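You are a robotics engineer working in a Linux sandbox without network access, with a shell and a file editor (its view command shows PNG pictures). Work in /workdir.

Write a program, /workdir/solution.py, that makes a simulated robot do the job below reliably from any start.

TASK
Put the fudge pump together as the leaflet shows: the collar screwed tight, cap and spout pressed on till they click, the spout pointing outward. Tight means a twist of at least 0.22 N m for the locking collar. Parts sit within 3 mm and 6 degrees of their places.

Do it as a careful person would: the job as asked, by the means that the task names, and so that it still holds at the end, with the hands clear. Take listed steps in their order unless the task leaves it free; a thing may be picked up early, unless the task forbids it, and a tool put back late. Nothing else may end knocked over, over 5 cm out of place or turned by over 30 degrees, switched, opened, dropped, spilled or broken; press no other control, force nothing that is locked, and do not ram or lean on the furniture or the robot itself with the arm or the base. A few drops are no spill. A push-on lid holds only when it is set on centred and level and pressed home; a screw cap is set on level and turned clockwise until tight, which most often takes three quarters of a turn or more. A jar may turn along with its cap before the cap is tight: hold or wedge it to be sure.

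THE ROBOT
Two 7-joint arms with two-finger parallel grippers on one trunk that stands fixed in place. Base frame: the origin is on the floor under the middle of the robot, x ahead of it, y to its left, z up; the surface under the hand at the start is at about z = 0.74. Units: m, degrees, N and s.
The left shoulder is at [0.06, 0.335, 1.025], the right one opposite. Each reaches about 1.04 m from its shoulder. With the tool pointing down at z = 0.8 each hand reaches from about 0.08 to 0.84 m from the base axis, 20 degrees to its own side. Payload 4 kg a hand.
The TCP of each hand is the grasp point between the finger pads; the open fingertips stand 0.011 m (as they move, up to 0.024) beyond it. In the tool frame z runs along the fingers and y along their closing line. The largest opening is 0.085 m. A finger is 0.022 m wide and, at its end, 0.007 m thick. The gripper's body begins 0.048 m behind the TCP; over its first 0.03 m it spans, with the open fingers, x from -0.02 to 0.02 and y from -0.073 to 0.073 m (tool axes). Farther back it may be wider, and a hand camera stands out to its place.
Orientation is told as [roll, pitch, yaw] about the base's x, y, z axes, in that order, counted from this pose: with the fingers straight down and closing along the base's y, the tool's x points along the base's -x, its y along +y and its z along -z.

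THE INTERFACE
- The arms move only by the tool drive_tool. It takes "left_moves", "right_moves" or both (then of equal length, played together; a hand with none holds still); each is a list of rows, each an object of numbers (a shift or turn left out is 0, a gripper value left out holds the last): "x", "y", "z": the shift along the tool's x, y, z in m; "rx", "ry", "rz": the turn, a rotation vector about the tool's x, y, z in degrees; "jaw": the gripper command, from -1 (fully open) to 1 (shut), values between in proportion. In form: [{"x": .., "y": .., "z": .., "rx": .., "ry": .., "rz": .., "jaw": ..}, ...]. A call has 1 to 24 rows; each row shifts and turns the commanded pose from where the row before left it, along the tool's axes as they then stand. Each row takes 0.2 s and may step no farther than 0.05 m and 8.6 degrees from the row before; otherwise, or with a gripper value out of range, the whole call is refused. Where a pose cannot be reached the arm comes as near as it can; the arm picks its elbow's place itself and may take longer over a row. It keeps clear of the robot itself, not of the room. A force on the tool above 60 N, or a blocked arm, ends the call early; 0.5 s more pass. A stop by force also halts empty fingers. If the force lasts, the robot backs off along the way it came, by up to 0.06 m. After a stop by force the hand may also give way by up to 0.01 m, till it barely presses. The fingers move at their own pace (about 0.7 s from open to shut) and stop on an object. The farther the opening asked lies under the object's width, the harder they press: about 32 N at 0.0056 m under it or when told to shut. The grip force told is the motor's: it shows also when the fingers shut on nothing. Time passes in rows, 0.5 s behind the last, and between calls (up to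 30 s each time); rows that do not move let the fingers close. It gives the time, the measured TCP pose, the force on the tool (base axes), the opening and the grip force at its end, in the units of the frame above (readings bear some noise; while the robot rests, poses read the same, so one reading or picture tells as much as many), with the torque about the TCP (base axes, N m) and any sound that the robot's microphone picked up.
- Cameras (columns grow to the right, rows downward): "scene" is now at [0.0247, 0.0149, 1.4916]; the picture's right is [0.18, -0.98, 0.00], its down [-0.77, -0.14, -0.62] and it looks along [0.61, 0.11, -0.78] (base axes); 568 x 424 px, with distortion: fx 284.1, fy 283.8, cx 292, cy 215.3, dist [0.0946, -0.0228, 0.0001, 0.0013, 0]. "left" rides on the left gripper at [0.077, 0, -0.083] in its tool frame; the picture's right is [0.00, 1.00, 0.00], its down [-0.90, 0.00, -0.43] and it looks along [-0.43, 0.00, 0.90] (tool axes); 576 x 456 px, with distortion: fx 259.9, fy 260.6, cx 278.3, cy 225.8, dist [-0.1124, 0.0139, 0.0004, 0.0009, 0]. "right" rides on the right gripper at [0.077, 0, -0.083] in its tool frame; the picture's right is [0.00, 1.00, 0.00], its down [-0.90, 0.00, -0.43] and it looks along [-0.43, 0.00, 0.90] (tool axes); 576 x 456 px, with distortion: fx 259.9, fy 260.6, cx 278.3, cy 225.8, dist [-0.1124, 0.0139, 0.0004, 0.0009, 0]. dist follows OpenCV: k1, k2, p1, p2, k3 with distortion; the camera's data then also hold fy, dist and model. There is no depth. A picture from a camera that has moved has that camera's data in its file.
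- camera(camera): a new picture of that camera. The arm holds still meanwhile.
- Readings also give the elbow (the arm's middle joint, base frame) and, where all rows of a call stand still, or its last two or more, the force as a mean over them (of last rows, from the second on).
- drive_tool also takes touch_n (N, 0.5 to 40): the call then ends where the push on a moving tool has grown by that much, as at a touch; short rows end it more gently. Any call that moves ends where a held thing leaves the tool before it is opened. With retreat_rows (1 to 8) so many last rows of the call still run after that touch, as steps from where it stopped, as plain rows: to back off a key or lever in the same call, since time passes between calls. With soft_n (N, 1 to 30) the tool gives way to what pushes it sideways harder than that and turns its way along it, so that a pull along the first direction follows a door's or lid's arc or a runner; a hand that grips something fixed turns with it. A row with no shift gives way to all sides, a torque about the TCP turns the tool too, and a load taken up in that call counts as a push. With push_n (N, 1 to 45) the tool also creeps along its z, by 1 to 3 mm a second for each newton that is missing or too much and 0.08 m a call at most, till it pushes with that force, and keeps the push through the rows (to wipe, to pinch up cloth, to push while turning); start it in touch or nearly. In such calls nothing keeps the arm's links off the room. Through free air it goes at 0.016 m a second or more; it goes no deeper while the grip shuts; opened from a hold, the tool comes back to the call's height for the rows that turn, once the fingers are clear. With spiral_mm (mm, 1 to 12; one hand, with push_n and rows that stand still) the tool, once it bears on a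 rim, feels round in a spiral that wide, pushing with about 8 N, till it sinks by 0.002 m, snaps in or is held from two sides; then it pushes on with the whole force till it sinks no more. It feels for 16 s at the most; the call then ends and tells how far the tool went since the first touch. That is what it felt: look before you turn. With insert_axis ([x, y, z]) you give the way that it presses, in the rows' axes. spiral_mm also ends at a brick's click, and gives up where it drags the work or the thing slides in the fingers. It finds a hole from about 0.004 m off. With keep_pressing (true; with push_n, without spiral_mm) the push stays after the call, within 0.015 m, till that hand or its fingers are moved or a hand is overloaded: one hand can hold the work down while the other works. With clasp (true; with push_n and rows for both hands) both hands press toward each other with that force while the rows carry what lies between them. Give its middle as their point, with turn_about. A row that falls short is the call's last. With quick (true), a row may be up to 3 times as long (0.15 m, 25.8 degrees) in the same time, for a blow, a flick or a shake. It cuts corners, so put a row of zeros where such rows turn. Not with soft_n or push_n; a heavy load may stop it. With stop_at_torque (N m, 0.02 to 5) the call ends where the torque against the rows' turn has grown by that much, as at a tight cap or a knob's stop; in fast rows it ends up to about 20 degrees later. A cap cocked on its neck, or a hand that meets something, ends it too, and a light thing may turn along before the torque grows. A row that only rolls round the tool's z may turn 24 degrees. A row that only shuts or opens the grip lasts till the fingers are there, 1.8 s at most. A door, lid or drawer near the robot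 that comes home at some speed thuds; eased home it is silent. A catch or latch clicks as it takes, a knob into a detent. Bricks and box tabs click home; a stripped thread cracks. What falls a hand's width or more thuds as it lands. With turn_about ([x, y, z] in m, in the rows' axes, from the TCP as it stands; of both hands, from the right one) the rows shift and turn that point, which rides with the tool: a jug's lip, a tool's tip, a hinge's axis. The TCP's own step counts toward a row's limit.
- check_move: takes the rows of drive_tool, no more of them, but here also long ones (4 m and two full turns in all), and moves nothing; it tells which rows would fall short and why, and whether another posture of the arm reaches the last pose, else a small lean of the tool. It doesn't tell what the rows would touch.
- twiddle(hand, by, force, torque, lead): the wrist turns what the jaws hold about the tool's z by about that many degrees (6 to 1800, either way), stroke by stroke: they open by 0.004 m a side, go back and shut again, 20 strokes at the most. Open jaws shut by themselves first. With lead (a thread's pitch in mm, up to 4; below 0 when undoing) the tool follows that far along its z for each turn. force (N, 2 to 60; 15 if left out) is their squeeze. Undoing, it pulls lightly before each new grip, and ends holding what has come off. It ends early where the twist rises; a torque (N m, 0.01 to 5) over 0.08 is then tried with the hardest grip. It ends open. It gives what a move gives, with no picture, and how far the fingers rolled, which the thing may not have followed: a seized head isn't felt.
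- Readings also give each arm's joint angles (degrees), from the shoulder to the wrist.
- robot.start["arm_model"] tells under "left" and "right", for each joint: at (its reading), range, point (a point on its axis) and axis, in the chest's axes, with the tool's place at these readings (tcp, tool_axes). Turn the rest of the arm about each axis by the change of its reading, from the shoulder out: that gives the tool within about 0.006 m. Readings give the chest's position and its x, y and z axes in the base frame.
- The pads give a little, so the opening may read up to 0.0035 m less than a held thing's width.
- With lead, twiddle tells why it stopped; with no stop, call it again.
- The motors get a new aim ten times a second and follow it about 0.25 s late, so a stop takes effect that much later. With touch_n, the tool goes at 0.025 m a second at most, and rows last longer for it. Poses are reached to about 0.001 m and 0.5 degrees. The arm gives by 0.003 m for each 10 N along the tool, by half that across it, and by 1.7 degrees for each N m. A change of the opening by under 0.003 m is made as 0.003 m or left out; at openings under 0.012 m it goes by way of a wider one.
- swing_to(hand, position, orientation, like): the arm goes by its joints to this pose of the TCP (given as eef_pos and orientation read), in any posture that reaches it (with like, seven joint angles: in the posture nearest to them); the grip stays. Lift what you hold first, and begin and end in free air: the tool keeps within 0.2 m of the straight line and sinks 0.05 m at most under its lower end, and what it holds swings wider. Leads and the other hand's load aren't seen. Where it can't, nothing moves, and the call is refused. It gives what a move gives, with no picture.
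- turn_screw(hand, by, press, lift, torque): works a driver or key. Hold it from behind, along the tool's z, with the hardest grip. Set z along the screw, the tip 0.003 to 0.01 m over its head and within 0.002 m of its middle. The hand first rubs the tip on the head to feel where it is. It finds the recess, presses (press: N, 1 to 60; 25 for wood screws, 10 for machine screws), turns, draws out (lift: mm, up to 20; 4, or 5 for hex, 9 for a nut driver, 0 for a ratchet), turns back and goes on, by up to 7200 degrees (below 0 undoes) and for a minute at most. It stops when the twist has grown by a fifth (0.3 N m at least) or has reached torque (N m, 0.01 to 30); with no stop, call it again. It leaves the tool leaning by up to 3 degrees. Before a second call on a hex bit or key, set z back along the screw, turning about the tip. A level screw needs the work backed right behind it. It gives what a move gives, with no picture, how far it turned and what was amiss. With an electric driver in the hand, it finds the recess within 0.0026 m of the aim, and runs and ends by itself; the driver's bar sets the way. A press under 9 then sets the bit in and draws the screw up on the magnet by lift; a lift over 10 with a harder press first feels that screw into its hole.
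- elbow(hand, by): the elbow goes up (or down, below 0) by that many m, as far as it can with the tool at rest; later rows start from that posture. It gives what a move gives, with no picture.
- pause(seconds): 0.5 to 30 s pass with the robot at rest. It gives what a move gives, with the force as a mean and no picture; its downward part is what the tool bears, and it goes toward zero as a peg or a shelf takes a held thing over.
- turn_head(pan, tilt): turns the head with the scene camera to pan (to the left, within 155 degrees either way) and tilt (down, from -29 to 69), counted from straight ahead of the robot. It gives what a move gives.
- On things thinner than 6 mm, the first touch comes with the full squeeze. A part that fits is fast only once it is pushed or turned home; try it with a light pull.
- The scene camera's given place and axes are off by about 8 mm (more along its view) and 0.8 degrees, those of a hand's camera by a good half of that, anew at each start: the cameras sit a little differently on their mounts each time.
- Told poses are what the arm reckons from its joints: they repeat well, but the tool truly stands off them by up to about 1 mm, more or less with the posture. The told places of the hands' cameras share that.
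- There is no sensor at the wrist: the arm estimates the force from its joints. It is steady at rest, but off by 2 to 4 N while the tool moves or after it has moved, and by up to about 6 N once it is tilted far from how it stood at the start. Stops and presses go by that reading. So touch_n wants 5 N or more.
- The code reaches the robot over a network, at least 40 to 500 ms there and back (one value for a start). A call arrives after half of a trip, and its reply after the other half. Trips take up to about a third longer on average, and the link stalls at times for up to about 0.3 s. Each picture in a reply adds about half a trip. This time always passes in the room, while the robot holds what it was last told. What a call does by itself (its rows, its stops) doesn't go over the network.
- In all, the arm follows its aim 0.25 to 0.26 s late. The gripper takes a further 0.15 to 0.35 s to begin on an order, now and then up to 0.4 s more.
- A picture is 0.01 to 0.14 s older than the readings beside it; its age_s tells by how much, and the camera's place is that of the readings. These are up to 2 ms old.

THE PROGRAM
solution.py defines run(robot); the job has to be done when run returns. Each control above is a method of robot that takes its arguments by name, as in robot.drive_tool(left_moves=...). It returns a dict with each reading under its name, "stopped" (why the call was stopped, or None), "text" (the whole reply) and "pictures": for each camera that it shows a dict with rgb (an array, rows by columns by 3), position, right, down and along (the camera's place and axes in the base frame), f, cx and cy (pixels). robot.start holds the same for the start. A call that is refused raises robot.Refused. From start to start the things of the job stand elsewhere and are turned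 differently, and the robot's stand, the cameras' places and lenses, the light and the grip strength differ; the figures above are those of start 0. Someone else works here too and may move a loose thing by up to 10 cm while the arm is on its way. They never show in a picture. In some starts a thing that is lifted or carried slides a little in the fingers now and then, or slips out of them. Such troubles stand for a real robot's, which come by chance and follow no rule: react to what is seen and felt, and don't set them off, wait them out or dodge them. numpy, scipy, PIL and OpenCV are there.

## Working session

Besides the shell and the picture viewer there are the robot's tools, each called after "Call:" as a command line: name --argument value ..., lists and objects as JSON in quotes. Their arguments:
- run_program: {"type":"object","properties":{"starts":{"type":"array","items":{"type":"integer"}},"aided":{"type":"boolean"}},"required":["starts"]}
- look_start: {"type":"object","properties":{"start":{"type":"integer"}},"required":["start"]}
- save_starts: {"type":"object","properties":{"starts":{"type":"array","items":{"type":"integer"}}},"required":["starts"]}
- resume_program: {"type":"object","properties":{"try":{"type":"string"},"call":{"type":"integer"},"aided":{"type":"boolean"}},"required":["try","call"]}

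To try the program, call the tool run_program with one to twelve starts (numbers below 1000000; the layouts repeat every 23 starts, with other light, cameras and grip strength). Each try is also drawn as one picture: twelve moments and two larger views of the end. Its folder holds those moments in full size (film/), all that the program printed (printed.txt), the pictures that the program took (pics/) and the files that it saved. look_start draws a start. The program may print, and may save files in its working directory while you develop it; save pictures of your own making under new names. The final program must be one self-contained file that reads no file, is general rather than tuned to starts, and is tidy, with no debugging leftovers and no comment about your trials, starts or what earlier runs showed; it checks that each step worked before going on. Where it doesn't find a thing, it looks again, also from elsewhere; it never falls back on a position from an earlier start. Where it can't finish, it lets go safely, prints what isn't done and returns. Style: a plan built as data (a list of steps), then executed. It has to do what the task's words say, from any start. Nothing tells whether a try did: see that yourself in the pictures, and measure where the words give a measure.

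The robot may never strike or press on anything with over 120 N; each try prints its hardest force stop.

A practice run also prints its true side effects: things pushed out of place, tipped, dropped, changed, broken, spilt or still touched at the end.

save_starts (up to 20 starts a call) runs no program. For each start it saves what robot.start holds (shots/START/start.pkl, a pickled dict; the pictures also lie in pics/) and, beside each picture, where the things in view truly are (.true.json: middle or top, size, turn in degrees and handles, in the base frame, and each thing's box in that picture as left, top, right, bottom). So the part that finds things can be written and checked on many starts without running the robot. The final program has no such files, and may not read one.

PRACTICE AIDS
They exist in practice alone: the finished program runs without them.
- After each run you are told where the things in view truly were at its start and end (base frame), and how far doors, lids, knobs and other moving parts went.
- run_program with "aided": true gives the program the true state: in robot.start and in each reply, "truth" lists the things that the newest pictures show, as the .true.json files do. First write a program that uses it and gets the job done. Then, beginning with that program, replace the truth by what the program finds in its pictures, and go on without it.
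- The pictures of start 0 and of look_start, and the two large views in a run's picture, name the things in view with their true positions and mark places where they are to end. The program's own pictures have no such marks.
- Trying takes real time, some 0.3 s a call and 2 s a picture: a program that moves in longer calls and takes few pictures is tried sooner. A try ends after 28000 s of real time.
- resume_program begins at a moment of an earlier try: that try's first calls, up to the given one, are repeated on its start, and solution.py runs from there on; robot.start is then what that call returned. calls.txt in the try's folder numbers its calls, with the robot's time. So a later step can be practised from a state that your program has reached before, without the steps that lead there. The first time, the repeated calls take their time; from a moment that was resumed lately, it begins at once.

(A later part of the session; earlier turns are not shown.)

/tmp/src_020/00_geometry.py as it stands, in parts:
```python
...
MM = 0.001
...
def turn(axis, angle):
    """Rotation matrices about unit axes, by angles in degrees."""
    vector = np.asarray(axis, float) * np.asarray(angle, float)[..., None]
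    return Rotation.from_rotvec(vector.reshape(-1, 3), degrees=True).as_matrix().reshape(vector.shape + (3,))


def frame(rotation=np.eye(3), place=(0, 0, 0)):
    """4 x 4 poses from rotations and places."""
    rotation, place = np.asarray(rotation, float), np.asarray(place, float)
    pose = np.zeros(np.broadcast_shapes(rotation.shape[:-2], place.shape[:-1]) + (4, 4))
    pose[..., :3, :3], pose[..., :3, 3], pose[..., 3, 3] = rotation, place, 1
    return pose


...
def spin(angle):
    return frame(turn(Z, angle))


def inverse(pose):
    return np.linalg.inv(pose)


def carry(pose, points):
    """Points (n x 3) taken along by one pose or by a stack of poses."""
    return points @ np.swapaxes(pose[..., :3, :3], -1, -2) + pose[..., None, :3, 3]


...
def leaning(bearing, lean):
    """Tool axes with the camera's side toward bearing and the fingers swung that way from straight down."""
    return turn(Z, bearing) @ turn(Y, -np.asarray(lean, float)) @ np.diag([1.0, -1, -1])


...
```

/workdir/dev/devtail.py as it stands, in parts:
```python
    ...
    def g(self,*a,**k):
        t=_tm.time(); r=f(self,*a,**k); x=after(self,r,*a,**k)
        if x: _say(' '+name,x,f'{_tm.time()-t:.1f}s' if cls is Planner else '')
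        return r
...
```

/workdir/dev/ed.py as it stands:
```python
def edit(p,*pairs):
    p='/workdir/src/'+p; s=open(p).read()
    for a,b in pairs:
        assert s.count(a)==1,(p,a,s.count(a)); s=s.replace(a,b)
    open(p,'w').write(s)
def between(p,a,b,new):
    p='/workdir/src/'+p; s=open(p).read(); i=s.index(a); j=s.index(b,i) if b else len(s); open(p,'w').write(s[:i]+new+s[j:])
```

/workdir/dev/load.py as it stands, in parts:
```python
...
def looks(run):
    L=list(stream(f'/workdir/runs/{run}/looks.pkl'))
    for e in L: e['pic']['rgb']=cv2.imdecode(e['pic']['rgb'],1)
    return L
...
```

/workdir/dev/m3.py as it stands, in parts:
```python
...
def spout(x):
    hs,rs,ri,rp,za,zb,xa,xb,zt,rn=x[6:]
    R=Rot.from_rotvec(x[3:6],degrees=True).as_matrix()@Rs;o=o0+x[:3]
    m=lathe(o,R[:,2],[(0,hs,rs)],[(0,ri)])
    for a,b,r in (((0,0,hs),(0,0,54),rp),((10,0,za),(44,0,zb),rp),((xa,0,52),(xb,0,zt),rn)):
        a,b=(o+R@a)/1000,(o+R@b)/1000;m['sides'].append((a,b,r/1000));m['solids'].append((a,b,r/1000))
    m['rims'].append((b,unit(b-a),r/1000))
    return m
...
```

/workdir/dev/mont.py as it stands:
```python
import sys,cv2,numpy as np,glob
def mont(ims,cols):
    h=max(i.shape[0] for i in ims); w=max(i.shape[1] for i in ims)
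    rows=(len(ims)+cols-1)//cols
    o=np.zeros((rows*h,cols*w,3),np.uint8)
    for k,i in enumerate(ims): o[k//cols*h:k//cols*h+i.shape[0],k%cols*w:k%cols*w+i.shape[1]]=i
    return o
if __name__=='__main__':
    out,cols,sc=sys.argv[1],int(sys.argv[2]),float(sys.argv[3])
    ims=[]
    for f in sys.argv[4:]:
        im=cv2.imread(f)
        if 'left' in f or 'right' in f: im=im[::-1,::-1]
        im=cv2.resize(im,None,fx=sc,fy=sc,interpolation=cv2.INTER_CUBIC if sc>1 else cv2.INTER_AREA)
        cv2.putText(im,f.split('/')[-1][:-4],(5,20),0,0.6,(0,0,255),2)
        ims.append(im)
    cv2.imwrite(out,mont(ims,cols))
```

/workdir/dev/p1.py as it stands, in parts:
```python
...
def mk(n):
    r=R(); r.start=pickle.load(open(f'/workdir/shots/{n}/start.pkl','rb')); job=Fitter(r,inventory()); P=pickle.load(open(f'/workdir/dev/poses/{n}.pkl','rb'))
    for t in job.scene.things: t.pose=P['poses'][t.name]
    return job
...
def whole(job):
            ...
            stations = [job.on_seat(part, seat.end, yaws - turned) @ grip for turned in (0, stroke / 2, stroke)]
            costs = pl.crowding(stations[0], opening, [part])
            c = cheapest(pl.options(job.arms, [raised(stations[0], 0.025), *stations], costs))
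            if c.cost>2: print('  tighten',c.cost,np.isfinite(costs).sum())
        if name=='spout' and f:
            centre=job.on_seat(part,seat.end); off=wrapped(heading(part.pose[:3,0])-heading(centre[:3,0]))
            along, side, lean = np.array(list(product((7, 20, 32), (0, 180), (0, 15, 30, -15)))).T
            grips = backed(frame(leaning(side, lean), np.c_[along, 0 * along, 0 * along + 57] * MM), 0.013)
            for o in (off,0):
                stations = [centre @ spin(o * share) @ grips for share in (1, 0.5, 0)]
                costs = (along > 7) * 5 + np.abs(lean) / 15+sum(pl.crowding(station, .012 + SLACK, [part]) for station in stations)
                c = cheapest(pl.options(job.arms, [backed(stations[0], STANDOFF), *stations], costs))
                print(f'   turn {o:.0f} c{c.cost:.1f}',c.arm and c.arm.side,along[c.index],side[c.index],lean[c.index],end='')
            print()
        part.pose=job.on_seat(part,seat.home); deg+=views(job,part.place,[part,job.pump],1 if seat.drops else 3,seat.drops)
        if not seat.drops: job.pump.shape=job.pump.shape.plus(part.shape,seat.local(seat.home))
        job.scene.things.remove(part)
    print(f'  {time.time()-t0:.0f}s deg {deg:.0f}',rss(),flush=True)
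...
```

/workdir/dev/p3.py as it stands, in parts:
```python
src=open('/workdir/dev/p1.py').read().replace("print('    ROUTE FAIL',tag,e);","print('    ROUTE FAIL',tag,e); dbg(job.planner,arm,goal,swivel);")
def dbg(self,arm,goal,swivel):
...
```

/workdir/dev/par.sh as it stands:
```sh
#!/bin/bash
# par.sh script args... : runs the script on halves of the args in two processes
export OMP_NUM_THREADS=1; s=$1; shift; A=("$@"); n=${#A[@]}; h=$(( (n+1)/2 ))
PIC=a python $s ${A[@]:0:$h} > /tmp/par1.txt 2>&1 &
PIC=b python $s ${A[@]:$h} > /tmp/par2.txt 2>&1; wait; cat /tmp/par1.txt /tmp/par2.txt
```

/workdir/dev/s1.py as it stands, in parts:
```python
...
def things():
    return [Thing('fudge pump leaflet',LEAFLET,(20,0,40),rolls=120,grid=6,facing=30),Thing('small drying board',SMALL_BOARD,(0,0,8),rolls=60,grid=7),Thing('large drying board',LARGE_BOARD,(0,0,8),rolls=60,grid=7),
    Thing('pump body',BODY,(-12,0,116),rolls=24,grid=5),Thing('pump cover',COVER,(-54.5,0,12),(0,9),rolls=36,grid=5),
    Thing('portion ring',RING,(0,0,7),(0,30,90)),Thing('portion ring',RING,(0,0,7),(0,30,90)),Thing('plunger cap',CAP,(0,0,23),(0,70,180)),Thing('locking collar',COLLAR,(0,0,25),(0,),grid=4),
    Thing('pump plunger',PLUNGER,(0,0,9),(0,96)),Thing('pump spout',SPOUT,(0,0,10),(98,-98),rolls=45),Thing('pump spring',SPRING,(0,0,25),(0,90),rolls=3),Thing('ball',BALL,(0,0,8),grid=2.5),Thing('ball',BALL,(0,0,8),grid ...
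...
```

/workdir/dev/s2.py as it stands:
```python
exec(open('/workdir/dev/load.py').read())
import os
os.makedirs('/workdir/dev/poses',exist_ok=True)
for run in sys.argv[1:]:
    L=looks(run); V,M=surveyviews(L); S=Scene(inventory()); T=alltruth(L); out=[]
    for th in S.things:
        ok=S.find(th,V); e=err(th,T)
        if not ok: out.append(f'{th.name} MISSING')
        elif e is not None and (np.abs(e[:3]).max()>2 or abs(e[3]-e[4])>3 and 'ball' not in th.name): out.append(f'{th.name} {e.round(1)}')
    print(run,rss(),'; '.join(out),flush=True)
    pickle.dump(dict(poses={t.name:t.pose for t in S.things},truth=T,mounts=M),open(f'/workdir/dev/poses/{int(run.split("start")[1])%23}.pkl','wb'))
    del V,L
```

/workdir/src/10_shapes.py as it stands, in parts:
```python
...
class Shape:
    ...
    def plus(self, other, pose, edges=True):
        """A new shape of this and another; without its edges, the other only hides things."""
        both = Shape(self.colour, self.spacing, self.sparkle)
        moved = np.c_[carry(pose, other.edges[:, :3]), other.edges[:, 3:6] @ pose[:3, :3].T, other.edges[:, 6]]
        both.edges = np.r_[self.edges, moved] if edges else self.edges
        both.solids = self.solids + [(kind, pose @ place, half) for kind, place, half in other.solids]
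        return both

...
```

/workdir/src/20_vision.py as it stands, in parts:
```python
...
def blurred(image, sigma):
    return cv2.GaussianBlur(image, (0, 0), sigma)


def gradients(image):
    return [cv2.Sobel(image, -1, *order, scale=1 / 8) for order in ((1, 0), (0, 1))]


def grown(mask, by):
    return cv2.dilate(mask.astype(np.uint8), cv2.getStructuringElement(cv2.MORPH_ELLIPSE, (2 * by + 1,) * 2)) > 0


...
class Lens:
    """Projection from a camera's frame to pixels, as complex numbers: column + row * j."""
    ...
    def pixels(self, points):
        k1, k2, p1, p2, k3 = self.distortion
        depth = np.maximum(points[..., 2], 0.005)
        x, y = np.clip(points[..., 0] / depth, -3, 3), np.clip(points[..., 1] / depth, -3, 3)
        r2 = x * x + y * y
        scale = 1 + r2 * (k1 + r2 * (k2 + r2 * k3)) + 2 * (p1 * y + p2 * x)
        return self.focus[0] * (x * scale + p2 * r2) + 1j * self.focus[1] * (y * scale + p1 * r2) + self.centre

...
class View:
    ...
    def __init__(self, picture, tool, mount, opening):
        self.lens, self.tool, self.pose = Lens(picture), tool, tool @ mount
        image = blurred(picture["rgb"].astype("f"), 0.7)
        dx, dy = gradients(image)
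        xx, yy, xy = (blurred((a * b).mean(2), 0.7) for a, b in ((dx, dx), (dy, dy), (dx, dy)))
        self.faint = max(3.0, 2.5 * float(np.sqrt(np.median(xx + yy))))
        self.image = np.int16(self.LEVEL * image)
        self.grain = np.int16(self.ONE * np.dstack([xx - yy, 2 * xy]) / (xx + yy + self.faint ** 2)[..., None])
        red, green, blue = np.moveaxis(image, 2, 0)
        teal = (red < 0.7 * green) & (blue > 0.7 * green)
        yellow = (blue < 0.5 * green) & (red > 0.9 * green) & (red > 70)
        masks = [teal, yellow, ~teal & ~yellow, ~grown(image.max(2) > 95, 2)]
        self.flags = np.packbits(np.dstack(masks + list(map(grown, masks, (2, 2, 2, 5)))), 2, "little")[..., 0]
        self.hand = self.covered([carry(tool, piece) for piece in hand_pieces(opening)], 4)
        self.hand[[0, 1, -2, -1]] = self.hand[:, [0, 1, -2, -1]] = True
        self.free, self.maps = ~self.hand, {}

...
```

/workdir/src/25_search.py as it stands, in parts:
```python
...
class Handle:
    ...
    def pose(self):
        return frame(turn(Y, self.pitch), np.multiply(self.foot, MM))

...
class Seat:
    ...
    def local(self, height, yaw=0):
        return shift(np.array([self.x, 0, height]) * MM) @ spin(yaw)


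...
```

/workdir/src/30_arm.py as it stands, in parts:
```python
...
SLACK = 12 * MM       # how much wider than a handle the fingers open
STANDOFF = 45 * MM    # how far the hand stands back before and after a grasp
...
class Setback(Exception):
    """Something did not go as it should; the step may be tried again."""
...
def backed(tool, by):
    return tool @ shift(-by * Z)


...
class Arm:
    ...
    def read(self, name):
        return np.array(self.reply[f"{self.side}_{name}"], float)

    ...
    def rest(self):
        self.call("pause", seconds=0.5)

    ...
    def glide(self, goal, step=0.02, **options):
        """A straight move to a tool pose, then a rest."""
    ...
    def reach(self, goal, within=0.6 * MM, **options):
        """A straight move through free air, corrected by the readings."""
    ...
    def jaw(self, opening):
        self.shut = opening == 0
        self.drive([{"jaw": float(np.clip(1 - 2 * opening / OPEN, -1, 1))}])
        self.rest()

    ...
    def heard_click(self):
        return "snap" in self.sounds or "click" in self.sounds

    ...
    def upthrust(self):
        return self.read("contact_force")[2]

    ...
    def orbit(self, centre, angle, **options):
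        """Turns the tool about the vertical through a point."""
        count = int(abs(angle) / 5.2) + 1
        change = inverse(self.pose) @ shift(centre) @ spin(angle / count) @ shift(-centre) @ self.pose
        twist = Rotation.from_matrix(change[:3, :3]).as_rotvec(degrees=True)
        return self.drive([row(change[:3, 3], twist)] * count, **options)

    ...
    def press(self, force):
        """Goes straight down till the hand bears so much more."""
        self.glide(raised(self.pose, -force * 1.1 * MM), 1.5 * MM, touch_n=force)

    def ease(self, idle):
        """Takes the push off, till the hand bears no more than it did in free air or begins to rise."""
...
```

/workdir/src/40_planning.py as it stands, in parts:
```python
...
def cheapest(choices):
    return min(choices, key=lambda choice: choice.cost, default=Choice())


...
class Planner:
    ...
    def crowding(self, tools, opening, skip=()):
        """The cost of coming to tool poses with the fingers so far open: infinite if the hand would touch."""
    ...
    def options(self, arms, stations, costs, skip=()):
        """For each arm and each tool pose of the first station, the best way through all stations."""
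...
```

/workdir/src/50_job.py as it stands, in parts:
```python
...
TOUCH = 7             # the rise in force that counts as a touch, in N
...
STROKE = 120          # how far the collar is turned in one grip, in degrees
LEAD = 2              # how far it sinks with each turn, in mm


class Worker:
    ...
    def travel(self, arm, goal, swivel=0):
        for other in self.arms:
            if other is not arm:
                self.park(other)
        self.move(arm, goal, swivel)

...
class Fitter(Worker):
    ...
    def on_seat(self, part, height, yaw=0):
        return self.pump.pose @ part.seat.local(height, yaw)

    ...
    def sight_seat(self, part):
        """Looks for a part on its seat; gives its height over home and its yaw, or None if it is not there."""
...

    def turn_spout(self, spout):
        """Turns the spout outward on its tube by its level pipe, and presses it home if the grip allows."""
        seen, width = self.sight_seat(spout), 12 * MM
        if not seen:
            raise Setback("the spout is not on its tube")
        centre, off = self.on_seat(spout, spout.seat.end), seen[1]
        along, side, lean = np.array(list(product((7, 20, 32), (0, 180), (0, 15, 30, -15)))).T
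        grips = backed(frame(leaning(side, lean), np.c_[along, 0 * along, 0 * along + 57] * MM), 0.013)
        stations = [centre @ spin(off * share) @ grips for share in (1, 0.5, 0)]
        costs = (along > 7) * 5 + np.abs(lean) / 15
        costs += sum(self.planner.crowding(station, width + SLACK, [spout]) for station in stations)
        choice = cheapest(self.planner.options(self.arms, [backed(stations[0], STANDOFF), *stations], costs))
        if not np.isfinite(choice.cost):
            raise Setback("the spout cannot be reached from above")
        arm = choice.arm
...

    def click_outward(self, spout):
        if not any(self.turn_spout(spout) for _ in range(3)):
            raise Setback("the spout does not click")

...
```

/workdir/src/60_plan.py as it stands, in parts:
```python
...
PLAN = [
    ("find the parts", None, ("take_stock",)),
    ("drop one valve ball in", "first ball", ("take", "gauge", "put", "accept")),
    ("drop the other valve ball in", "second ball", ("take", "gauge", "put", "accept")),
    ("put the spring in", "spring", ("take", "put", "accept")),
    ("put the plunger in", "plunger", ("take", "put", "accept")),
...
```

```bash
cd /workdir; cat > /tmp/b.py <<'EOF'
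exec(open('/workdir/dev/load.py').read())
for run in sorted(glob.glob('/workdir/runs/02[14]_*')+glob.glob('/workdir/runs/01[89]_*')):
    run=run.split('/')[-1]; L=looks(run); rows=[]
    for e in L:
        T=[t for t in e['truth'] or [] if t['name']=='plunger cap']
        if not T or T[0]['tilt']>3 or e['load'] or e['w']<.08: continue
        P=e['tool']@e['mount']; c=np.array(T[0]['centre']); l=carry(inverse(P),(c+(0,0,.013)+.013*turn(Z,np.arange(0,360,30))@X)); px=Lens(e['pic']).pixels(l)
        if l[:,2].min()<.05 or np.linalg.norm(l,axis=1).max()>.4 or px.imag.min()<170 or px.imag.max()>450 or px.real.min()<5 or px.real.max()>570: continue
        im=e['pic']['rgb'].max(2); v=im[px.imag.astype(int),px.real.astype(int)]
        rows.append((np.median(v),np.percentile(v,85),np.median(im[170:]),np.median(im[:60])))
    rows=np.array(rows)
    if len(rows): print(run,len(rows),'cap med',np.percentile(rows[:,0],[50,100]).round(),'cap85',np.percentile(rows[:,1],[50,100]).round(),'scene',np.percentile(rows[:,2],[0,50]).round(),'ratio',np.percentile(rows[:,1]/rows[:,2],[50,100]).round(2))
EOF
python /tmp/b.py
```

```text
018_start0 2 cap med [46. 49.] cap85 [69. 70.] scene [138. 144.] ratio [0.48 0.49]
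018_start1 2 cap med [50. 61.] cap85 [55. 68.] scene [150. 153.] ratio [0.36 0.45]
018_start10 2 cap med [63. 74.] cap85 [68. 74.] scene [165. 172.] ratio [0.4  0.45]
018_start11 4 cap med [65. 83.] cap85 [80. 92.] scene [168. 172.] ratio [0.47 0.48]
018_start2 2 cap med [60. 67.] cap85 [73. 84.] scene [165. 170.] ratio [0.43 0.48]
018_start3 2 cap med [51. 62.] cap85 [70. 81.] scene [133. 139.] ratio [0.5  0.56]
018_start4 2 cap med [50. 54.] cap85 [111. 143.] scene [143. 150.] ratio [0.73 0.9 ]
018_start5 4 cap med [56. 72.] cap85 [136. 171.] scene [157. 161.] ratio [0.81 1.05]
018_start6 2 cap med [68. 70.] cap85 [186. 194.] scene [140. 144.] ratio [1.29 1.31]
018_start7 4 cap med [66. 70.] cap85 [ 92. 108.] scene [175. 195.] ratio [0.46 0.52]
018_start8 2 cap med [56. 71.] cap85 [82. 97.] scene [153. 158.] ratio [0.52 0.6 ]
018_start9 4 cap med [50. 76.] cap85 [ 57. 106.] scene [144. 153.] ratio [0.37 0.53]
019_start12 1 cap med [52. 52.] cap85 [64. 64.] scene [129. 129.] ratio [0.5 0.5]
019_start13 2 cap med [70. 74.] cap85 [112. 144.] scene [167. 169.] ratio [0.66 0.84]
019_start14 2 cap med [48. 50.] cap85 [63. 63.] scene [132. 138.] ratio [0.46 0.48]
019_start15 4 cap med [56. 60.] cap85 [85. 95.] scene [164. 193.] ratio [0.41 0.51]
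019_start18 3 cap med [65. 66.] cap85 [136. 185.] scene [153. 163.] ratio [0.89 1.14]
019_start19 2 cap med [59. 66.] cap85 [73. 87.] scene [164. 166.] ratio [0.44 0.52]
019_start20 2 cap med [49. 54.] cap85 [68. 80.] scene [138. 151.] ratio [0.45 0.49]
019_start22 3 cap med [ 58. 148.] cap85 [ 81. 219.] scene [152. 171.] ratio [0.47 1.13]
021_start23 15 cap med [55. 69.] cap85 [72. 84.] scene [139. 158.] ratio [0.48 0.54]
021_start27 10 cap med [36. 49.] cap85 [42. 73.] scene [128. 138.] ratio [0.3 0.5]
021_start30 18 cap med [59. 64.] cap85 [ 84. 100.] scene [134. 185.] ratio [0.45 0.5 ]
021_start35 6 cap med [46. 54.] cap85 [59. 75.] scene [136. 146.] ratio [0.41 0.55]
021_start42 15 cap med [62. 76.] cap85 [77. 96.] scene [152. 163.] ratio [0.47 0.55]
021_start44 3 cap med [48. 72.] cap85 [66. 89.] scene [158. 161.] ratio [0.4  0.55]
021_start45 24 cap med [54. 66.] cap85 [ 64. 152.] scene [ 91. 146.] ratio [0.44 0.99]
024_start48 25 cap med [58. 81.] cap85 [ 74. 118.] scene [143. 164.] ratio [0.45 0.72]
024_start49 3 cap med [48. 52.] cap85 [68. 70.] scene [143. 145.] ratio [0.46 0.49]
024_start51 19 cap med [60. 78.] cap85 [82. 98.] scene [143. 155.] ratio [0.54 0.59]
024_start52 15 cap med [60. 80.] cap85 [ 95. 118.] scene [169. 180.] ratio [0.52 0.66]
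024_start54 6 cap med [59. 66.] cap85 [ 85. 102.] scene [162. 174.] ratio [0.49 0.55]
024_start55 38 cap med [107. 128.] cap85 [129. 146.] scene [163. 242.] ratio [0.52 0.59]
024_start57 25 cap med [ 68. 110.] cap85 [ 83. 187.] scene [136. 178.] ratio [0.46 1.06]
024_start59 30 cap med [60. 72.] cap85 [70. 83.] scene [135. 154.] ratio [0.44 0.59]
```

```bash
cd /workdir; cat > /tmp/e.py <<'EOF'
exec(open('/workdir/dev/ed.py').read())
edit('20_vision.py',
("""        masks = [teal, yellow, ~teal & ~yellow, ~grown(image.max(2) > 95, 2)]
""","""        light = image.max(2) > max(95, 0.62 * np.percentile(image.max(2), 65))
        masks = [teal, yellow, ~teal & ~yellow, ~grown(light, 2)]
"""))
EOF
python /tmp/e.py; dev/par.sh /tmp/q2c.py 024_start{48,49,51,52,54,55,57,59} 021_start{23,27,30,35,39,42,44,45}; ls shots | wc -l; df -h /workdir | tail -1
```

```text
024_start48 cap [-0.2  0.9 -0.5  0.   0. ] best 0.90 right 0.90
024_start49 cap [-1.8 -1.3 -0.5  0.   0. ] best 0.88 right 0.88
024_start51 cap [ 1.  -0.3 -0.5  0.   0. ] best 0.89 right 0.89
024_start52 cap [ 0.7 -0.1 -0.5  0.   0. ] best 0.89 right 0.89
024_start54 cap [-0.4  0.8 -0.6  0.   0. ] best 0.90 right 0.90
024_start55 cap [-0.2 -0.1  0.5  0.   0. ] best 0.87 right 0.87
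024_start57 cap [-0.1 -0.4 -0.5  0.   0. ] best 0.86 right 0.86
024_start59 cap [ 0.2  0.1 -0.5  0.   0. ] best 0.90 right 0.90
8
021_start23 cap [-0.1  0.5  0.6  0.   0. ] best 0.79 right 0.79
021_start27 cap [ 0.3 -1.  -0.3  0.   0. ] best 0.85 right 0.85
021_start30 cap [ 0.7  0.3 -0.6  0.   0. ] best 0.89 right 0.89
021_start35 cap [ 0.2  0.6 -0.6  0.   0. ] best 0.89 right 0.89
021_start44 cap [ 0.6 -0.3 -0.4  0.   0. ] best 0.89 right 0.89
5
23
/dev/vda        252G  3.6G   78G   5% /
```

Call:
save_starts --starts '[1000,1001,1002,1003,1004,1005,1006,1007,1008,1009,1010,1011,1012,1013,1014,1015,1016,1017,1018,1019]'

```text
shots/1000: start.pkl, pics/000_scene.true.json, pics/000_right.true.json, pics/000_left.true.json
shots/1001: start.pkl, pics/000_scene.true.json, pics/000_right.true.json, pics/000_left.true.json
shots/1002: start.pkl, pics/000_scene.true.json, pics/000_right.true.json, pics/000_left.true.json
shots/1003: start.pkl, pics/000_scene.true.json, pics/000_right.true.json, pics/000_left.true.json
shots/1004: start.pkl, pics/000_scene.true.json, pics/000_right.true.json, pics/000_left.true.json
shots/1005: start.pkl, pics/000_scene.true.json, pics/000_right.true.json, pics/000_left.true.json
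shots/1006: start.pkl, pics/000_scene.true.json, pics/000_right.true.json, pics/000_left.true.json
shots/1007: start.pkl, pics/000_scene.true.json, pics/000_right.true.json, pics/000_left.true.json
shots/1008: start.pkl, pics/000_scene.true.json, pics/000_right.true.json, pics/000_left.true.json
shots/1009: start.pkl, pics/000_scene.true.json, pics/000_right.true.json, pics/000_left.true.json
shots/1010: start.pkl, pics/000_scene.true.json, pics/000_right.true.json, pics/000_left.true.json
shots/1011: start.pkl, pics/000_scene.true.json, pics/000_right.true.json, pics/000_left.true.json
shots/1012: start.pkl, pics/000_scene.true.json, pics/000_right.true.json, pics/000_left.true.json
shots/1013: start.pkl, pics/000_scene.true.json, pics/000_right.true.json, pics/000_left.true.json
shots/1014: start.pkl, pics/000_scene.true.json, pics/000_right.true.json, pics/000_left.true.json
shots/1015: start.pkl, pics/000_scene.true.json, pics/000_right.true.json, pics/000_left.true.json
shots/1016: start.pkl, pics/000_scene.true.json, pics/000_right.true.json, pics/000_left.true.json
shots/1017: start.pkl, pics/000_scene.true.json, pics/000_right.true.json, pics/000_left.true.json
shots/1018: start.pkl, pics/000_scene.true.json, pics/000_right.true.json, pics/000_left.true.json
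shots/1019: start.pkl, pics/000_scene.true.json, pics/000_right.true.json, pics/000_left.true.json
```

Call:
save_starts --starts '[1020,1021,1022,1023,1024,1025,1026,1027,1028,1029,1030,1031,1032,1033,1034,1035,1036,1037,1038,1039]'

```text
shots/1020: start.pkl, pics/000_scene.true.json, pics/000_right.true.json, pics/000_left.true.json
shots/1021: start.pkl, pics/000_scene.true.json, pics/000_right.true.json, pics/000_left.true.json
shots/1022: start.pkl, pics/000_scene.true.json, pics/000_right.true.json, pics/000_left.true.json
shots/1023: start.pkl, pics/000_scene.true.json, pics/000_right.true.json, pics/000_left.true.json
shots/1024: start.pkl, pics/000_scene.true.json, pics/000_right.true.json, pics/000_left.true.json
shots/1025: start.pkl, pics/000_scene.true.json, pics/000_right.true.json, pics/000_left.true.json
shots/1026: start.pkl, pics/000_scene.true.json, pics/000_right.true.json, pics/000_left.true.json
shots/1027: start.pkl, pics/000_scene.true.json, pics/000_right.true.json, pics/000_left.true.json
shots/1028: start.pkl, pics/000_scene.true.json, pics/000_right.true.json, pics/000_left.true.json
shots/1029: start.pkl, pics/000_scene.true.json, pics/000_right.true.json, pics/000_left.true.json
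shots/1030: start.pkl, pics/000_scene.true.json, pics/000_right.true.json, pics/000_left.true.json
shots/1031: start.pkl, pics/000_scene.true.json, pics/000_right.true.json, pics/000_left.true.json
shots/1032: start.pkl, pics/000_scene.true.json, pics/000_right.true.json, pics/000_left.true.json
shots/1033: start.pkl, pics/000_scene.true.json, pics/000_right.true.json, pics/000_left.true.json
shots/1034: start.pkl, pics/000_scene.true.json, pics/000_right.true.json, pics/000_left.true.json
shots/1035: start.pkl, pics/000_scene.true.json, pics/000_right.true.json, pics/000_left.true.json
shots/1036: start.pkl, pics/000_scene.true.json, pics/000_right.true.json, pics/000_left.true.json
shots/1037: start.pkl, pics/000_scene.true.json, pics/000_right.true.json, pics/000_left.true.json
shots/1038: start.pkl, pics/000_scene.true.json, pics/000_right.true.json, pics/000_left.true.json
shots/1039: start.pkl, pics/000_scene.true.json, pics/000_right.true.json, pics/000_left.true.json
```

Call:
save_starts --starts '[1040,1041,1042,1043,1044,1045,1046,1047,1048,1049,1050,1051,1052,1053,1054,1055,1056,1057,1058,1059]'

```text
shots/1040: start.pkl, pics/000_scene.true.json, pics/000_right.true.json, pics/000_left.true.json
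shots/1041: start.pkl, pics/000_scene.true.json, pics/000_right.true.json, pics/000_left.true.json
shots/1042: start.pkl, pics/000_scene.true.json, pics/000_right.true.json, pics/000_left.true.json
shots/1043: start.pkl, pics/000_scene.true.json, pics/000_right.true.json, pics/000_left.true.json
shots/1044: start.pkl, pics/000_scene.true.json, pics/000_right.true.json, pics/000_left.true.json
shots/1045: start.pkl, pics/000_scene.true.json, pics/000_right.true.json, pics/000_left.true.json
shots/1046: start.pkl, pics/000_scene.true.json, pics/000_right.true.json, pics/000_left.true.json
shots/1047: start.pkl, pics/000_scene.true.json, pics/000_right.true.json, pics/000_left.true.json
shots/1048: start.pkl, pics/000_scene.true.json, pics/000_right.true.json, pics/000_left.true.json
shots/1049: start.pkl, pics/000_scene.true.json, pics/000_right.true.json, pics/000_left.true.json
shots/1050: start.pkl, pics/000_scene.true.json, pics/000_right.true.json, pics/000_left.true.json
shots/1051: start.pkl, pics/000_scene.true.json, pics/000_right.true.json, pics/000_left.true.json
shots/1052: start.pkl, pics/000_scene.true.json, pics/000_right.true.json, pics/000_left.true.json
shots/1053: start.pkl, pics/000_scene.true.json, pics/000_right.true.json, pics/000_left.true.json
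shots/1054: start.pkl, pics/000_scene.true.json, pics/000_right.true.json, pics/000_left.true.json
shots/1055: start.pkl, pics/000_scene.true.json, pics/000_right.true.json, pics/000_left.true.json
shots/1056: start.pkl, pics/000_scene.true.json, pics/000_right.true.json, pics/000_left.true.json
shots/1057: start.pkl, pics/000_scene.true.json, pics/000_right.true.json, pics/000_left.true.json
shots/1058: start.pkl, pics/000_scene.true.json, pics/000_right.true.json, pics/000_left.true.json
shots/1059: start.pkl, pics/000_scene.true.json, pics/000_right.true.json, pics/000_left.true.json
```

```bash
cd /workdir; cat > dev/lt.py <<'EOF'
exec(open('/workdir/dev/load.py').read())
rows=[]
for d in sorted(glob.glob('/workdir/shots/*'),key=lambda d:int(d.split('/')[-1])):
    n=int(d.split('/')[-1]); s=pickle.load(open(d+'/start.pkl','rb'))
    for h in('left','right'):
        im=s['pictures'][h]['rgb'].astype('f'); g=im.mean(2); lo=im[200:]
        b=blurred(im,.7); teal=(b[...,0]<.7*b[...,1])&(b[...,2]>.7*b[...,1])&(b[...,1]>50)
        dx,dy=gradients(g); gr=np.hypot(dx,dy)[:130]; sharp=np.percentile(gr,99.3)/np.percentile(g[:130],90)
        noise=np.median(np.abs(g-cv2.medianBlur(g,3))[200:]+0)*1.5+np.abs(g-blurred(g,1))[200:].mean()*0
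        noise=np.percentile(np.abs(g-blurred(g,1))[200:],50)
        m=np.median(lo[~teal[200:]],0); t=np.median(b[teal],0) if teal.sum()>300 else np.full(3,np.nan)
        rows.append((n,h=='left',m.mean(),m[0]/m[1],m[2]/m[1],sharp,noise,t[0]/t[1],t[1]))
R=np.array(rows)
for k,nm in enumerate('bright r/g b/g sharp noise tealr/g tealg'.split(),2):
    o=np.argsort(np.nan_to_num(R[:,k],nan=np.nanmedian(R[:,k]))); f=lambda i:f'{R[i,0]:.0f}{"lr"[not R[i,1]]}({R[i,0]%23:.0f}):{R[i,k]:.2f}'
    print(nm,'med %.2f'%np.nanmedian(R[:,k]),'LOW',*map(f,o[:4]),'HIGH',*map(f,o[-5:]))
EOF
python dev/lt.py
```

```text
bright med 128.17 LOW 1025r(13):87.67 1043r(8):94.33 12r(12):101.33 1009r(20):103.33 HIGH 15r(15):167.33 1011l(22):168.33 1052l(17):174.33 7r(7):176.33 1051l(16):183.67
r/g med 1.02 LOW 1011l(22):0.89 1046r(11):0.93 1049l(14):0.94 1027r(15):0.95 HIGH 1021l(9):1.11 1014l(2):1.11 1013r(1):1.11 1030l(18):1.11 22l(22):1.17
b/g med 0.86 LOW 1059l(1):0.76 1039l(4):0.78 1002l(13):0.78 1036l(1):0.78 HIGH 1011l(22):0.93 1046r(11):0.93 1012l(0):0.94 1024r(12):0.97 1012r(0):0.99
sharp med 0.06 LOW 1018l(6):0.01 1012l(0):0.01 1036l(1):0.01 14r(14):0.01 HIGH 1025l(13):0.25 6l(6):0.25 1053l(18):0.27 1007l(18):0.28 1000l(11):0.35
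noise med 0.81 LOW 14r(14):0.41 1021l(9):0.44 1003r(14):0.45 4l(4):0.45 HIGH 1017l(5):1.40 1050r(15):1.40 1014l(2):1.42 1002r(13):1.45 1004l(15):1.46
tealr/g med 0.41 LOW 1049l(14):0.36 1011l(22):0.36 1006r(17):0.36 1028r(16):0.37 HIGH 6r(6):0.45 1013r(1):0.45 1014r(2):0.45 1014l(2):0.45 22l(22):0.46
tealg med 144.81 LOW 1043r(8):94.59 1025r(13):112.78 2l(2):113.25 1037l(2):114.85 HIGH 1051l(16):172.99 7r(7):173.39 1034r(22):176.28 1052l(17):176.89 1011l(22):182.49
```

```bash
cd /workdir; time dev/par.sh dev/s2.py $(ls runs | grep -E '^01[89]_')
```

```text
018_start0 [235, 235] spout [ -0.4   1.7   1.4  96.2 101.   -0.2]; first ball [ -2.7   2.8  -1.2   0.    0.  135.7]; second ball [ -2.1  -0.3   0.7   0.    0.  155.8]
018_start1 [241, 241] spring [ 0.6  2.3 -0.2  0.   0.  12.7]
018_start10 [235, 244] spring [ 0.6  2.5  0.5  0.   0.  39.6]
018_start11 [241, 244] spout [  0.6   1.1   2.6  98.  101.    0.3]; first ball [  -3.1    1.3    0.8    0.     0.  -178.6]
018_start2 [237, 244] spring [   0.    -2.1   -0.1    0.     0.  -167.3]; first ball [ -2.1  -2.   -1.3   0.    0.  -34.9]
018_start3 [237, 244] second ball [-2.6  0.1  0.8  0.   0.   5.1]
018_start4 [238, 248] spout [  1.3  -0.7  -1.7  98.6 103.    5.1]; first ball [  -2.2   -0.3    0.9    0.     0.  -100.1]
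018_start5 [239, 248] 
018_start6 [239, 252] first ball [ -2.3  -1.   -1.2   0.    0.  -95.2]; second ball [ -3.1   0.7   0.8   0.    0.  -29.6]
018_start7 [239, 252] collar [  0.7   0.7   0.6   6.6  10.  141.7]
018_start8 [240, 252] 
018_start9 [240, 252] spout [  0.6   0.3  -0.4  99.8 103.   -0.4]
019_start12 [238, 238] spring [ 1.1  2.9 -0.2  0.   0.  22.9]; first ball [-2.4 -1.9 -1.1  0.   0.   5.2]; second ball [  0.7   2.1   0.8   0.    0.  121.6]
019_start13 [242, 242] first ball [-3.8 -1.6 -1.1  0.   0.  19.2]
019_start14 [242, 242] second ball [  -2.    -1.5    0.7    0.     0.  -103.3]
019_start15 [243, 243] first ball [  -1.3   -2.6   -1.2    0.     0.  -155.7]; second ball [ 2.1  0.   0.7  0.   0.  98.1]
019_start16 [245, 245] second ball [ -3.    0.8   0.8   0.    0.  -55.1]
019_start17 [247, 249] 
019_start18 [245, 249] spout [ -0.2   0.3  -0.  104.8 101.   -0.3]
019_start19 [245, 249] spout [  0.7   0.3  -1.2 104.5 101.   -2.4]
019_start20 [247, 249] second ball [  1.6   3.1   0.8   0.    0.  151.6]
019_start21 [245, 249] cover [ 0.4  0.7 -2.2  8.7 10.  -0.3]; first ball [  -2.1    0.    -1.     0.     0.  -153.6]
019_start22 [247, 249] first ball [-2.  -2.4 -1.1  0.   0.  -7.6]
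real	7m9.141s
user	13m26.792s
sys	0m0.660s
```

```bash
cd /workdir; time dev/par.sh dev/p1.py $(seq 0 22) | cut -c1-170
```

```text
LAYOUT 0 [0.65 0.09]
   turn -75 c2.0 right 7 180 30   turn 0 c0.0 left 7 0 0
  39s deg 4462 [95, 133]
LAYOUT 1 [0.65 0.09]
   turn -75 c2.0 right 7 180 30   turn 0 c0.0 left 7 0 0
  30s deg 4733 [99, 133]
LAYOUT 2 [0.65 0.04]
   turn -90 c6.0 right 32 180 15   turn 0 c0.1 right 7 180 0
  29s deg 4626 [100, 137]
LAYOUT 3 [ 0.65 -0.01]
   cover VIA l c4.3 sw0 w14.8 lean -15 brg 127 tilt 15 ptilt 8 | place c0.4 sw0 brg -0 (array([0.48, 0.06, 0.74]), np.float64(0.0))
   turn -90 c6.0 right 32 180 15   turn 0 c0.0 right 7 0 0
  38s deg 4899 [99, 139]
LAYOUT 4 [0.65 0.04]
   turn -75 c2.0 right 7 180 30   turn 0 c0.1 right 7 0 0
  22s deg 5021 [101, 139]
LAYOUT 5 [0.65 0.09]
   cover  l c3.9 sw0 w14.8 lean -15 brg -175 tilt 19 ptilt 11 | place c0.3 sw0 brg -90 
   turn -75 c2.0 right 7 180 30   turn 0 c0.0 left 7 0 0
  29s deg 4602 [102, 139]
LAYOUT 6 [0.7  0.04]
   turn -90 c6.0 right 32 180 15   turn 0 c1.1 right 7 180 15
  30s deg 4898 [105, 140]
LAYOUT 7 [0.7  0.09]
   cover  l c5.1 sw0 w14.8 lean 35 brg -51 tilt 31 ptilt 9 | place c0.0 sw0 brg -50 
   spout  r c3.6 sw0 w28.8 lean 82 brg 146 tilt 35 ptilt 100 | place c0.6 sw0 brg 100 
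   turn -60 c2.0 right 7 180 30   turn 0 c1.0 left 7 0 15
  35s deg 4830 [102, 141]
LAYOUT 8 [ 0.65 -0.01]
   plunger  r c6.7 sw-35 w11.5 lean 90 brg 157 tilt 6 ptilt 96 | place c0.0 sw0 brg 90 
   turn -90 c6.0 right 32 180 15   turn 0 c0.0 right 7 0 0
  27s deg 5030 [104, 141]
LAYOUT 9 [0.65 0.14]
   spout  r c3.5 sw0 w28.8 lean 82 brg 55 tilt 23 ptilt 100 | place c0.9 sw0 brg 100 
   turn -90 c6.0 right 32 180 15   turn 0 c0.0 left 7 0 0
  30s deg 4487 [104, 144]
LAYOUT 10 [0.65 0.09]
   plunger  r c10.5 sw0 w11.5 lean 90 brg -89 tilt 5 ptilt 95 | place c0.0 sw0 brg 92 
   turn -75 c2.0 right 7 180 30   turn 0 c0.0 left 7 0 0
  25s deg 4973 [105, 144]
LAYOUT 11 [ 0.65 -0.06]
   first ball  r c4.9 sw-35 w15.8 lean -15 brg 175 tilt 15 ptilt 0 | place c0.0 sw0 brg 114 
   turn -90 c6.0 right 32 180 15   turn 0 c0.0 right 7 0 0
  23s deg 5019 [107, 144]
LAYOUT 12 [ 0.65 -0.01]
   plunger  l c7.5 sw0 w11.5 lean 105 brg -1 tilt 9 ptilt 96 | place c2.5 sw0 brg 29 
   turn -75 c2.0 right 7 180 30   turn 0 c0.0 right 7 0 0
  27s deg 4811 [95, 131]
LAYOUT 13 [0.65 0.04]
   cover  l c4.2 sw0 w14.8 lean 12 brg 44 tilt 6 ptilt 8 | place c0.2 sw0 brg 70 
   turn -75 c2.0 right 7 180 30   turn 0 c0.1 right 7 0 0
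  25s deg 4876 [98, 134]
LAYOUT 14 [0.65 0.09]
   spout  r c3.1 sw0 w28.8 lean 90 brg -22 tilt 19 ptilt 101 | place c2.9 sw0 brg 89 
   turn -105 cinf None 7 0 0   turn 0 c0.0 left 7 0 0
  29s deg 4511 [100, 134]
LAYOUT 15 [0.7  0.04]
   turn -75 c2.0 right 7 180 30   turn 0 c1.1 right 7 180 15
  36s deg 4486 [97, 134]
LAYOUT 16 [0.65 0.04]
   turn -90 c6.0 right 32 180 15   turn 0 c0.1 right 7 0 0
  29s deg 4514 [101, 137]
LAYOUT 17 [0.65 0.09]
   turn -75 c2.0 right 7 180 30   turn 0 c0.0 left 7 0 0
  32s deg 4168 [103, 137]
LAYOUT 18 [ 0.65 -0.06]
   turn -90 c6.0 right 32 180 15   turn 0 c0.0 right 7 0 0
  34s deg 4892 [110, 142]
LAYOUT 19 [0.65 0.04]
   collar VIA r c7.3 sw0 w53.2 lean -45 brg -4 tilt 45 ptilt 0 | place c0.3 sw0 brg 90 (array([ 0.48, -0.02,  0.74]), np.float64(0.0))
   turn -90 c6.0 right 32 180 15   turn 0 c0.1 right 7 180 0
  26s deg 4756 [104, 142]
LAYOUT 20 [ 0.65 -0.06]
   turn -90 c6.0 right 32 180 15   turn 0 c0.0 right 7 0 0
  34s deg 4505 [108, 142]
LAYOUT 21 [0.65 0.19]
   cover  l c4.3 sw-35 w14.8 lean -15 brg -137 tilt 7 ptilt 9 | place c0.0 sw0 brg -90 
   spout VIA r c4.3 sw0 w28.8 lean 120 brg -11 tilt 10 ptilt 110 | place c0.3 sw0 brg 90 (array([0.46, 0.15, 0.76]), np.float64(100.0))
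   spout  r c2.7 sw0 w11.9 lean 90 brg 90 tilt 10 ptilt 100 | place c1.9 sw0 brg 106 
   turn -75 c2.0 right 7 180 30   turn 0 c0.0 left 7 0 0
  41s deg 5134 [102, 142]
LAYOUT 22 [ 0.65 -0.01]
   spout VIA r c3.7 sw0 w28.8 lean 90 brg 135 tilt 18 ptilt 99 | place c0.3 sw0 brg -0 (array([ 0.43, -0.  ,  0.76]), np.float64(100.0))
   turn -75 c2.0 right 7 180 30   turn 0 c0.0 right 7 0 0
  36s deg 4281 [106, 144]
real	5m58.389s
user	11m25.956s
sys	0m17.183s
```

```bash
cd /workdir; cat > /tmp/e.py <<'EOF'
exec(open('/workdir/dev/ed.py').read())
between('50_job.py','    def turn_spout(','    def click_outward(','''    def spout_grip(self, spout, off):
        """How to take the seated spout by its level pipe: choice, tool pose, and whether it can be pressed so."""
        centre = self.on_seat(spout, spout.seat.end)
        along, side, lean, roll = np.array(list(product((7, 20, 32), (0, 180), (0, 15, 30, -15), (0, 25, -25)))).T
        grips = frame(turn(X, roll) @ leaning(side, lean), np.c_[along, 0 * along, 0 * along + 62] * MM)
        stations = [centre @ spin(off * share) @ backed(grips, 8 * MM) for share in (1, 0.5, 0)]
        presses = (along == 7) & (roll == 0)
        costs = 5 * ~presses + np.abs(lean) / 15 + np.abs(roll) / 15
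        costs += sum(self.planner.crowding(station, PIPE + SLACK, [spout]) for station in stations)
        choice = cheapest(self.planner.options(self.arms, [backed(stations[0], STANDOFF), *stations], costs))
        if not np.isfinite(choice.cost):
            raise Setback("the spout cannot be reached from above")
        return choice, stations[0][choice.index], presses[choice.index]

    def turn_spout(self, spout):
        """Turns the spout outward on its tube, and presses it home if the grip allows; tells whether it clicked."""
        seen = self.sight_seat(spout)
        if not seen:
            raise Setback("the spout is not on its tube")
        choice, tool, presses = self.spout_grip(spout, seen[1])
        arm, centre = choice.arm, self.on_seat(spout, spout.seat.end)
        arm.jaw(PIPE + SLACK)
        self.travel(arm, choice.tool, choice.swivel)
        arm.reach(tool, step=0.006, touch_n=TOUCH + 3)
        idle, arm.sounds = arm.upthrust(), ""
        arm.jaw(0)
        if abs(arm.opening - PIPE) > 3 * MM:
            raise Setback("the fingers did not shut on the spout")
        arm.orbit(centre[:3, 3], -seen[1])
        arm.rest()
        if presses:
            arm.press(30)
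            arm.ease(idle)
        arm.jaw(PIPE + SLACK)
        arm.glide(backed(arm.pose, STANDOFF), 0.01)
        spout.pose = centre
        return arm.heard_click()

''')
edit('50_job.py',("""LEAD = 2              # how far it sinks with each turn, in mm
""","""LEAD = 2              # how far it sinks with each turn, in mm
PIPE = 12 * MM        # how thick the spout's pipe is
"""))
s=open('/workdir/dev/p1.py').read()
i=s.index("            along, side, lean"); j=s.index("            print()\n")
s=s[:i]+"""            for o in (off,0):
                try: c,t,p=job.spout_grip(part,o); print(f'   turn {o:.0f} c{c.cost:.1f}',c.arm.side,p,end='')
                except Setback: print('   turn',o,'FAIL',end='')
"""+s[j:]
open('/workdir/dev/p1.py','w').write(s)
EOF
python /tmp/e.py
cat > /tmp/b.py <<'EOF'
__name__='x'; exec(open('/workdir/dev/p1.py').read())
for n in (0,2,3,6,7,9,11,21):
    job=mk(n); out=[]
    for w,nm,a in PLAN[1:-1]:
        if nm:
            p=job.scene.named[nm]; job.scene.things.remove(p)
            if not p.seat.drops: job.pump.shape=job.pump.shape.plus(p.shape,p.seat.local(p.seat.home))
    sp=job.scene.named['spout']
    for o in(-135,-120,-105,-90,-75,-60,-30,0,30,60,75,90,105,120):
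        try: c,t,p=job.spout_grip(sp,o); out.append(f'{o}:{c.cost:.1f}{c.arm.side[0]}{"P" if p else ""}')
        except Setback: out.append(f'{o}:FAIL')
    print(n,job.pump.pose[:2,3],*out)
EOF
python /tmp/b.py
```

```text
0 [0.65 0.09] -135:FAIL -120:FAIL -105:FAIL -90:6.0r -75:4.6rP -60:2.0rP -30:0.0lP 0:0.0lP 30:0.0lP 60:5.0l 75:5.7l 90:6.7r 105:6.7r 120:12.0r
2 [0.65 0.04] -135:FAIL -120:FAIL -105:FAIL -90:6.0r -75:4.6rP -60:2.0rP -30:0.1rP 0:0.1rP 30:0.3rP 60:6.0l 75:6.7r 90:6.7r 105:6.7r 120:12.0r
3 [ 0.65 -0.01] -135:FAIL -120:FAIL -105:9.1r -90:6.0r -75:4.6rP -60:2.1rP -30:0.0rP 0:0.0rP 30:0.0rP 60:5.0r 75:5.4r 90:6.7r 105:7.5r 120:FAIL
6 [0.7  0.04] -135:FAIL -120:FAIL -105:9.1r -90:6.0r -75:4.6rP -60:2.0rP -30:1.0rP 0:1.1rP 30:6.0l 60:6.2l 75:6.7r 90:6.7r 105:9.2r 120:12.0r
7 [0.7  0.09] -135:FAIL -120:FAIL -105:8.8r -90:6.1r -75:4.6rP -60:2.0rP -30:1.9rP 0:1.0lP 30:6.0l 60:6.0l 75:6.7r 90:6.7r 105:9.2r 120:12.0r
9 [0.65 0.14] -135:FAIL -120:FAIL -105:9.4r -90:6.0r -75:4.6rP -60:2.0rP -30:0.0lP 0:0.0lP 30:0.0lP 60:5.0l 75:5.0l 90:6.7r 105:7.5r 120:12.0r
11 [ 0.65 -0.06] -135:FAIL -120:FAIL -105:11.8r -90:6.0r -75:4.7rP -60:2.1rP -30:0.0rP 0:0.0rP 30:0.0rP 60:5.0r 75:5.0r 90:6.7r 105:7.2r 120:FAIL
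21 [0.65 0.19] -135:FAIL -120:FAIL -105:9.2l -90:6.0l -75:4.6rP -60:2.0rP -30:0.0lP 0:0.0lP 30:0.0lP 60:5.0l 75:5.0l 90:6.7r 105:9.7l 120:13.3r
```

```bash
cd /workdir; cat > /tmp/e.py <<'EOF'
exec(open('/workdir/dev/ed.py').read())
edit('50_job.py',
('''    def spout_grip(self, spout, off):
        """How to take the seated spout by its level pipe: choice, tool pose, and whether it can be pressed so."""
''','''    def spout_grip(self, spout, yaw, by):
        """How to turn the seated spout by its level pipe: choice, tool pose, and whether it is to be pressed so."""
'''),
("spin(off * share) @ backed(grips, 8 * MM) for share in (1, 0.5, 0)]","spin(yaw + by * share) @ backed(grips, 8 * MM) for share in (0, 0.5, 1)]"),
("""        presses = (along == 7) & (roll == 0)
""","""        presses = (along == 7) & (roll == 0) & (by == -yaw)
"""),
("""        choice, tool, presses = self.spout_grip(spout, seen[1])
""","""        by = -np.clip(seen[1], -65, 65)
        choice, tool, presses = self.spout_grip(spout, seen[1], by)
"""),
("arm.orbit(centre[:3, 3], -seen[1])","arm.orbit(centre[:3, 3], by)"),
("        spout.pose = centre\n","        spout.pose = centre @ spin(seen[1] + by)\n"),
("for _ in range(3)):\n            raise Setback(\"the spout does not click\")","for _ in range(4)):\n            raise Setback(\"the spout does not click\")"))
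EOF
python /tmp/e.py; sed -i 's/job.spout_grip(part,o)/job.spout_grip(part,o,-np.clip(o,-65,65))/' dev/p1.py;  sed -i 's/job.spout_grip(sp,o)/job.spout_grip(sp,o,-np.clip(o,-65,65))/; s/-60,-30,0,30,60/-60,-40,-10,0,25,40,60/' /tmp/b.py; python /tmp/b.py
```

```text
0 [0.65 0.09] -135:FAIL -120:9.7l -105:7.7r -90:6.0l -75:5.0l -60:2.0rP -40:1.0lP -10:0.0lP 0:0.0lP 25:0.0lP 40:0.9lP 60:5.0l 75:5.7l 90:6.7r 105:6.7r 120:FAIL
2 [0.65 0.04] -135:FAIL -120:FAIL -105:7.7r -90:6.0r -75:5.0r -60:2.0rP -40:1.0rP -10:0.1rP 0:0.1rP 25:0.2rP 40:1.3rP 60:6.0l 75:6.7r 90:6.7r 105:6.7r 120:FAIL
3 [ 0.65 -0.01] -135:FAIL -120:FAIL -105:7.2r -90:6.0r -75:5.0r -60:2.1rP -40:0.9rP -10:0.0rP 0:0.0rP 25:0.0rP 40:0.9rP 60:5.0r 75:5.4r 90:6.7r 105:6.7r 120:FAIL
6 [0.7  0.04] -135:FAIL -120:10.1r -105:7.7r -90:6.0r -75:6.0r -60:2.0rP -40:1.0rP -10:1.0rP 0:1.1rP 25:6.0l 40:6.0l 60:6.2l 75:6.7r 90:6.7r 105:10.2r 120:FAIL
7 [0.7  0.09] -135:FAIL -120:9.9r -105:7.7r -90:6.0r -75:6.0r -60:2.0rP -40:1.9rP -10:1.9rP 0:1.0lP 25:6.0l 40:6.0l 60:6.0l 75:6.7r 90:6.7r 105:10.2r 120:FAIL
9 [0.65 0.14] -135:FAIL -120:9.5l -105:7.7r -90:6.0l -75:5.0l -60:2.0rP -40:0.9lP -10:0.0lP 0:0.0lP 25:0.0lP 40:0.9lP 60:5.0l 75:5.0l 90:6.7r 105:7.5r 120:FAIL
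11 [ 0.65 -0.06] -135:FAIL -120:11.3r -105:7.0r -90:6.0r -75:5.0r -60:2.1rP -40:0.9rP -10:0.0rP 0:0.0rP 25:0.0rP 40:0.9rP 60:5.0r 75:5.0r 90:6.7r 105:6.7r 120:FAIL
21 [0.65 0.19] -135:FAIL -120:9.6l -105:7.7r -90:6.0l -75:5.0l -60:2.0rP -40:0.9lP -10:0.0lP 0:0.0lP 25:0.0lP 40:0.9lP 60:5.0l 75:5.0l 90:6.7r 105:10.2l 120:FAIL
```

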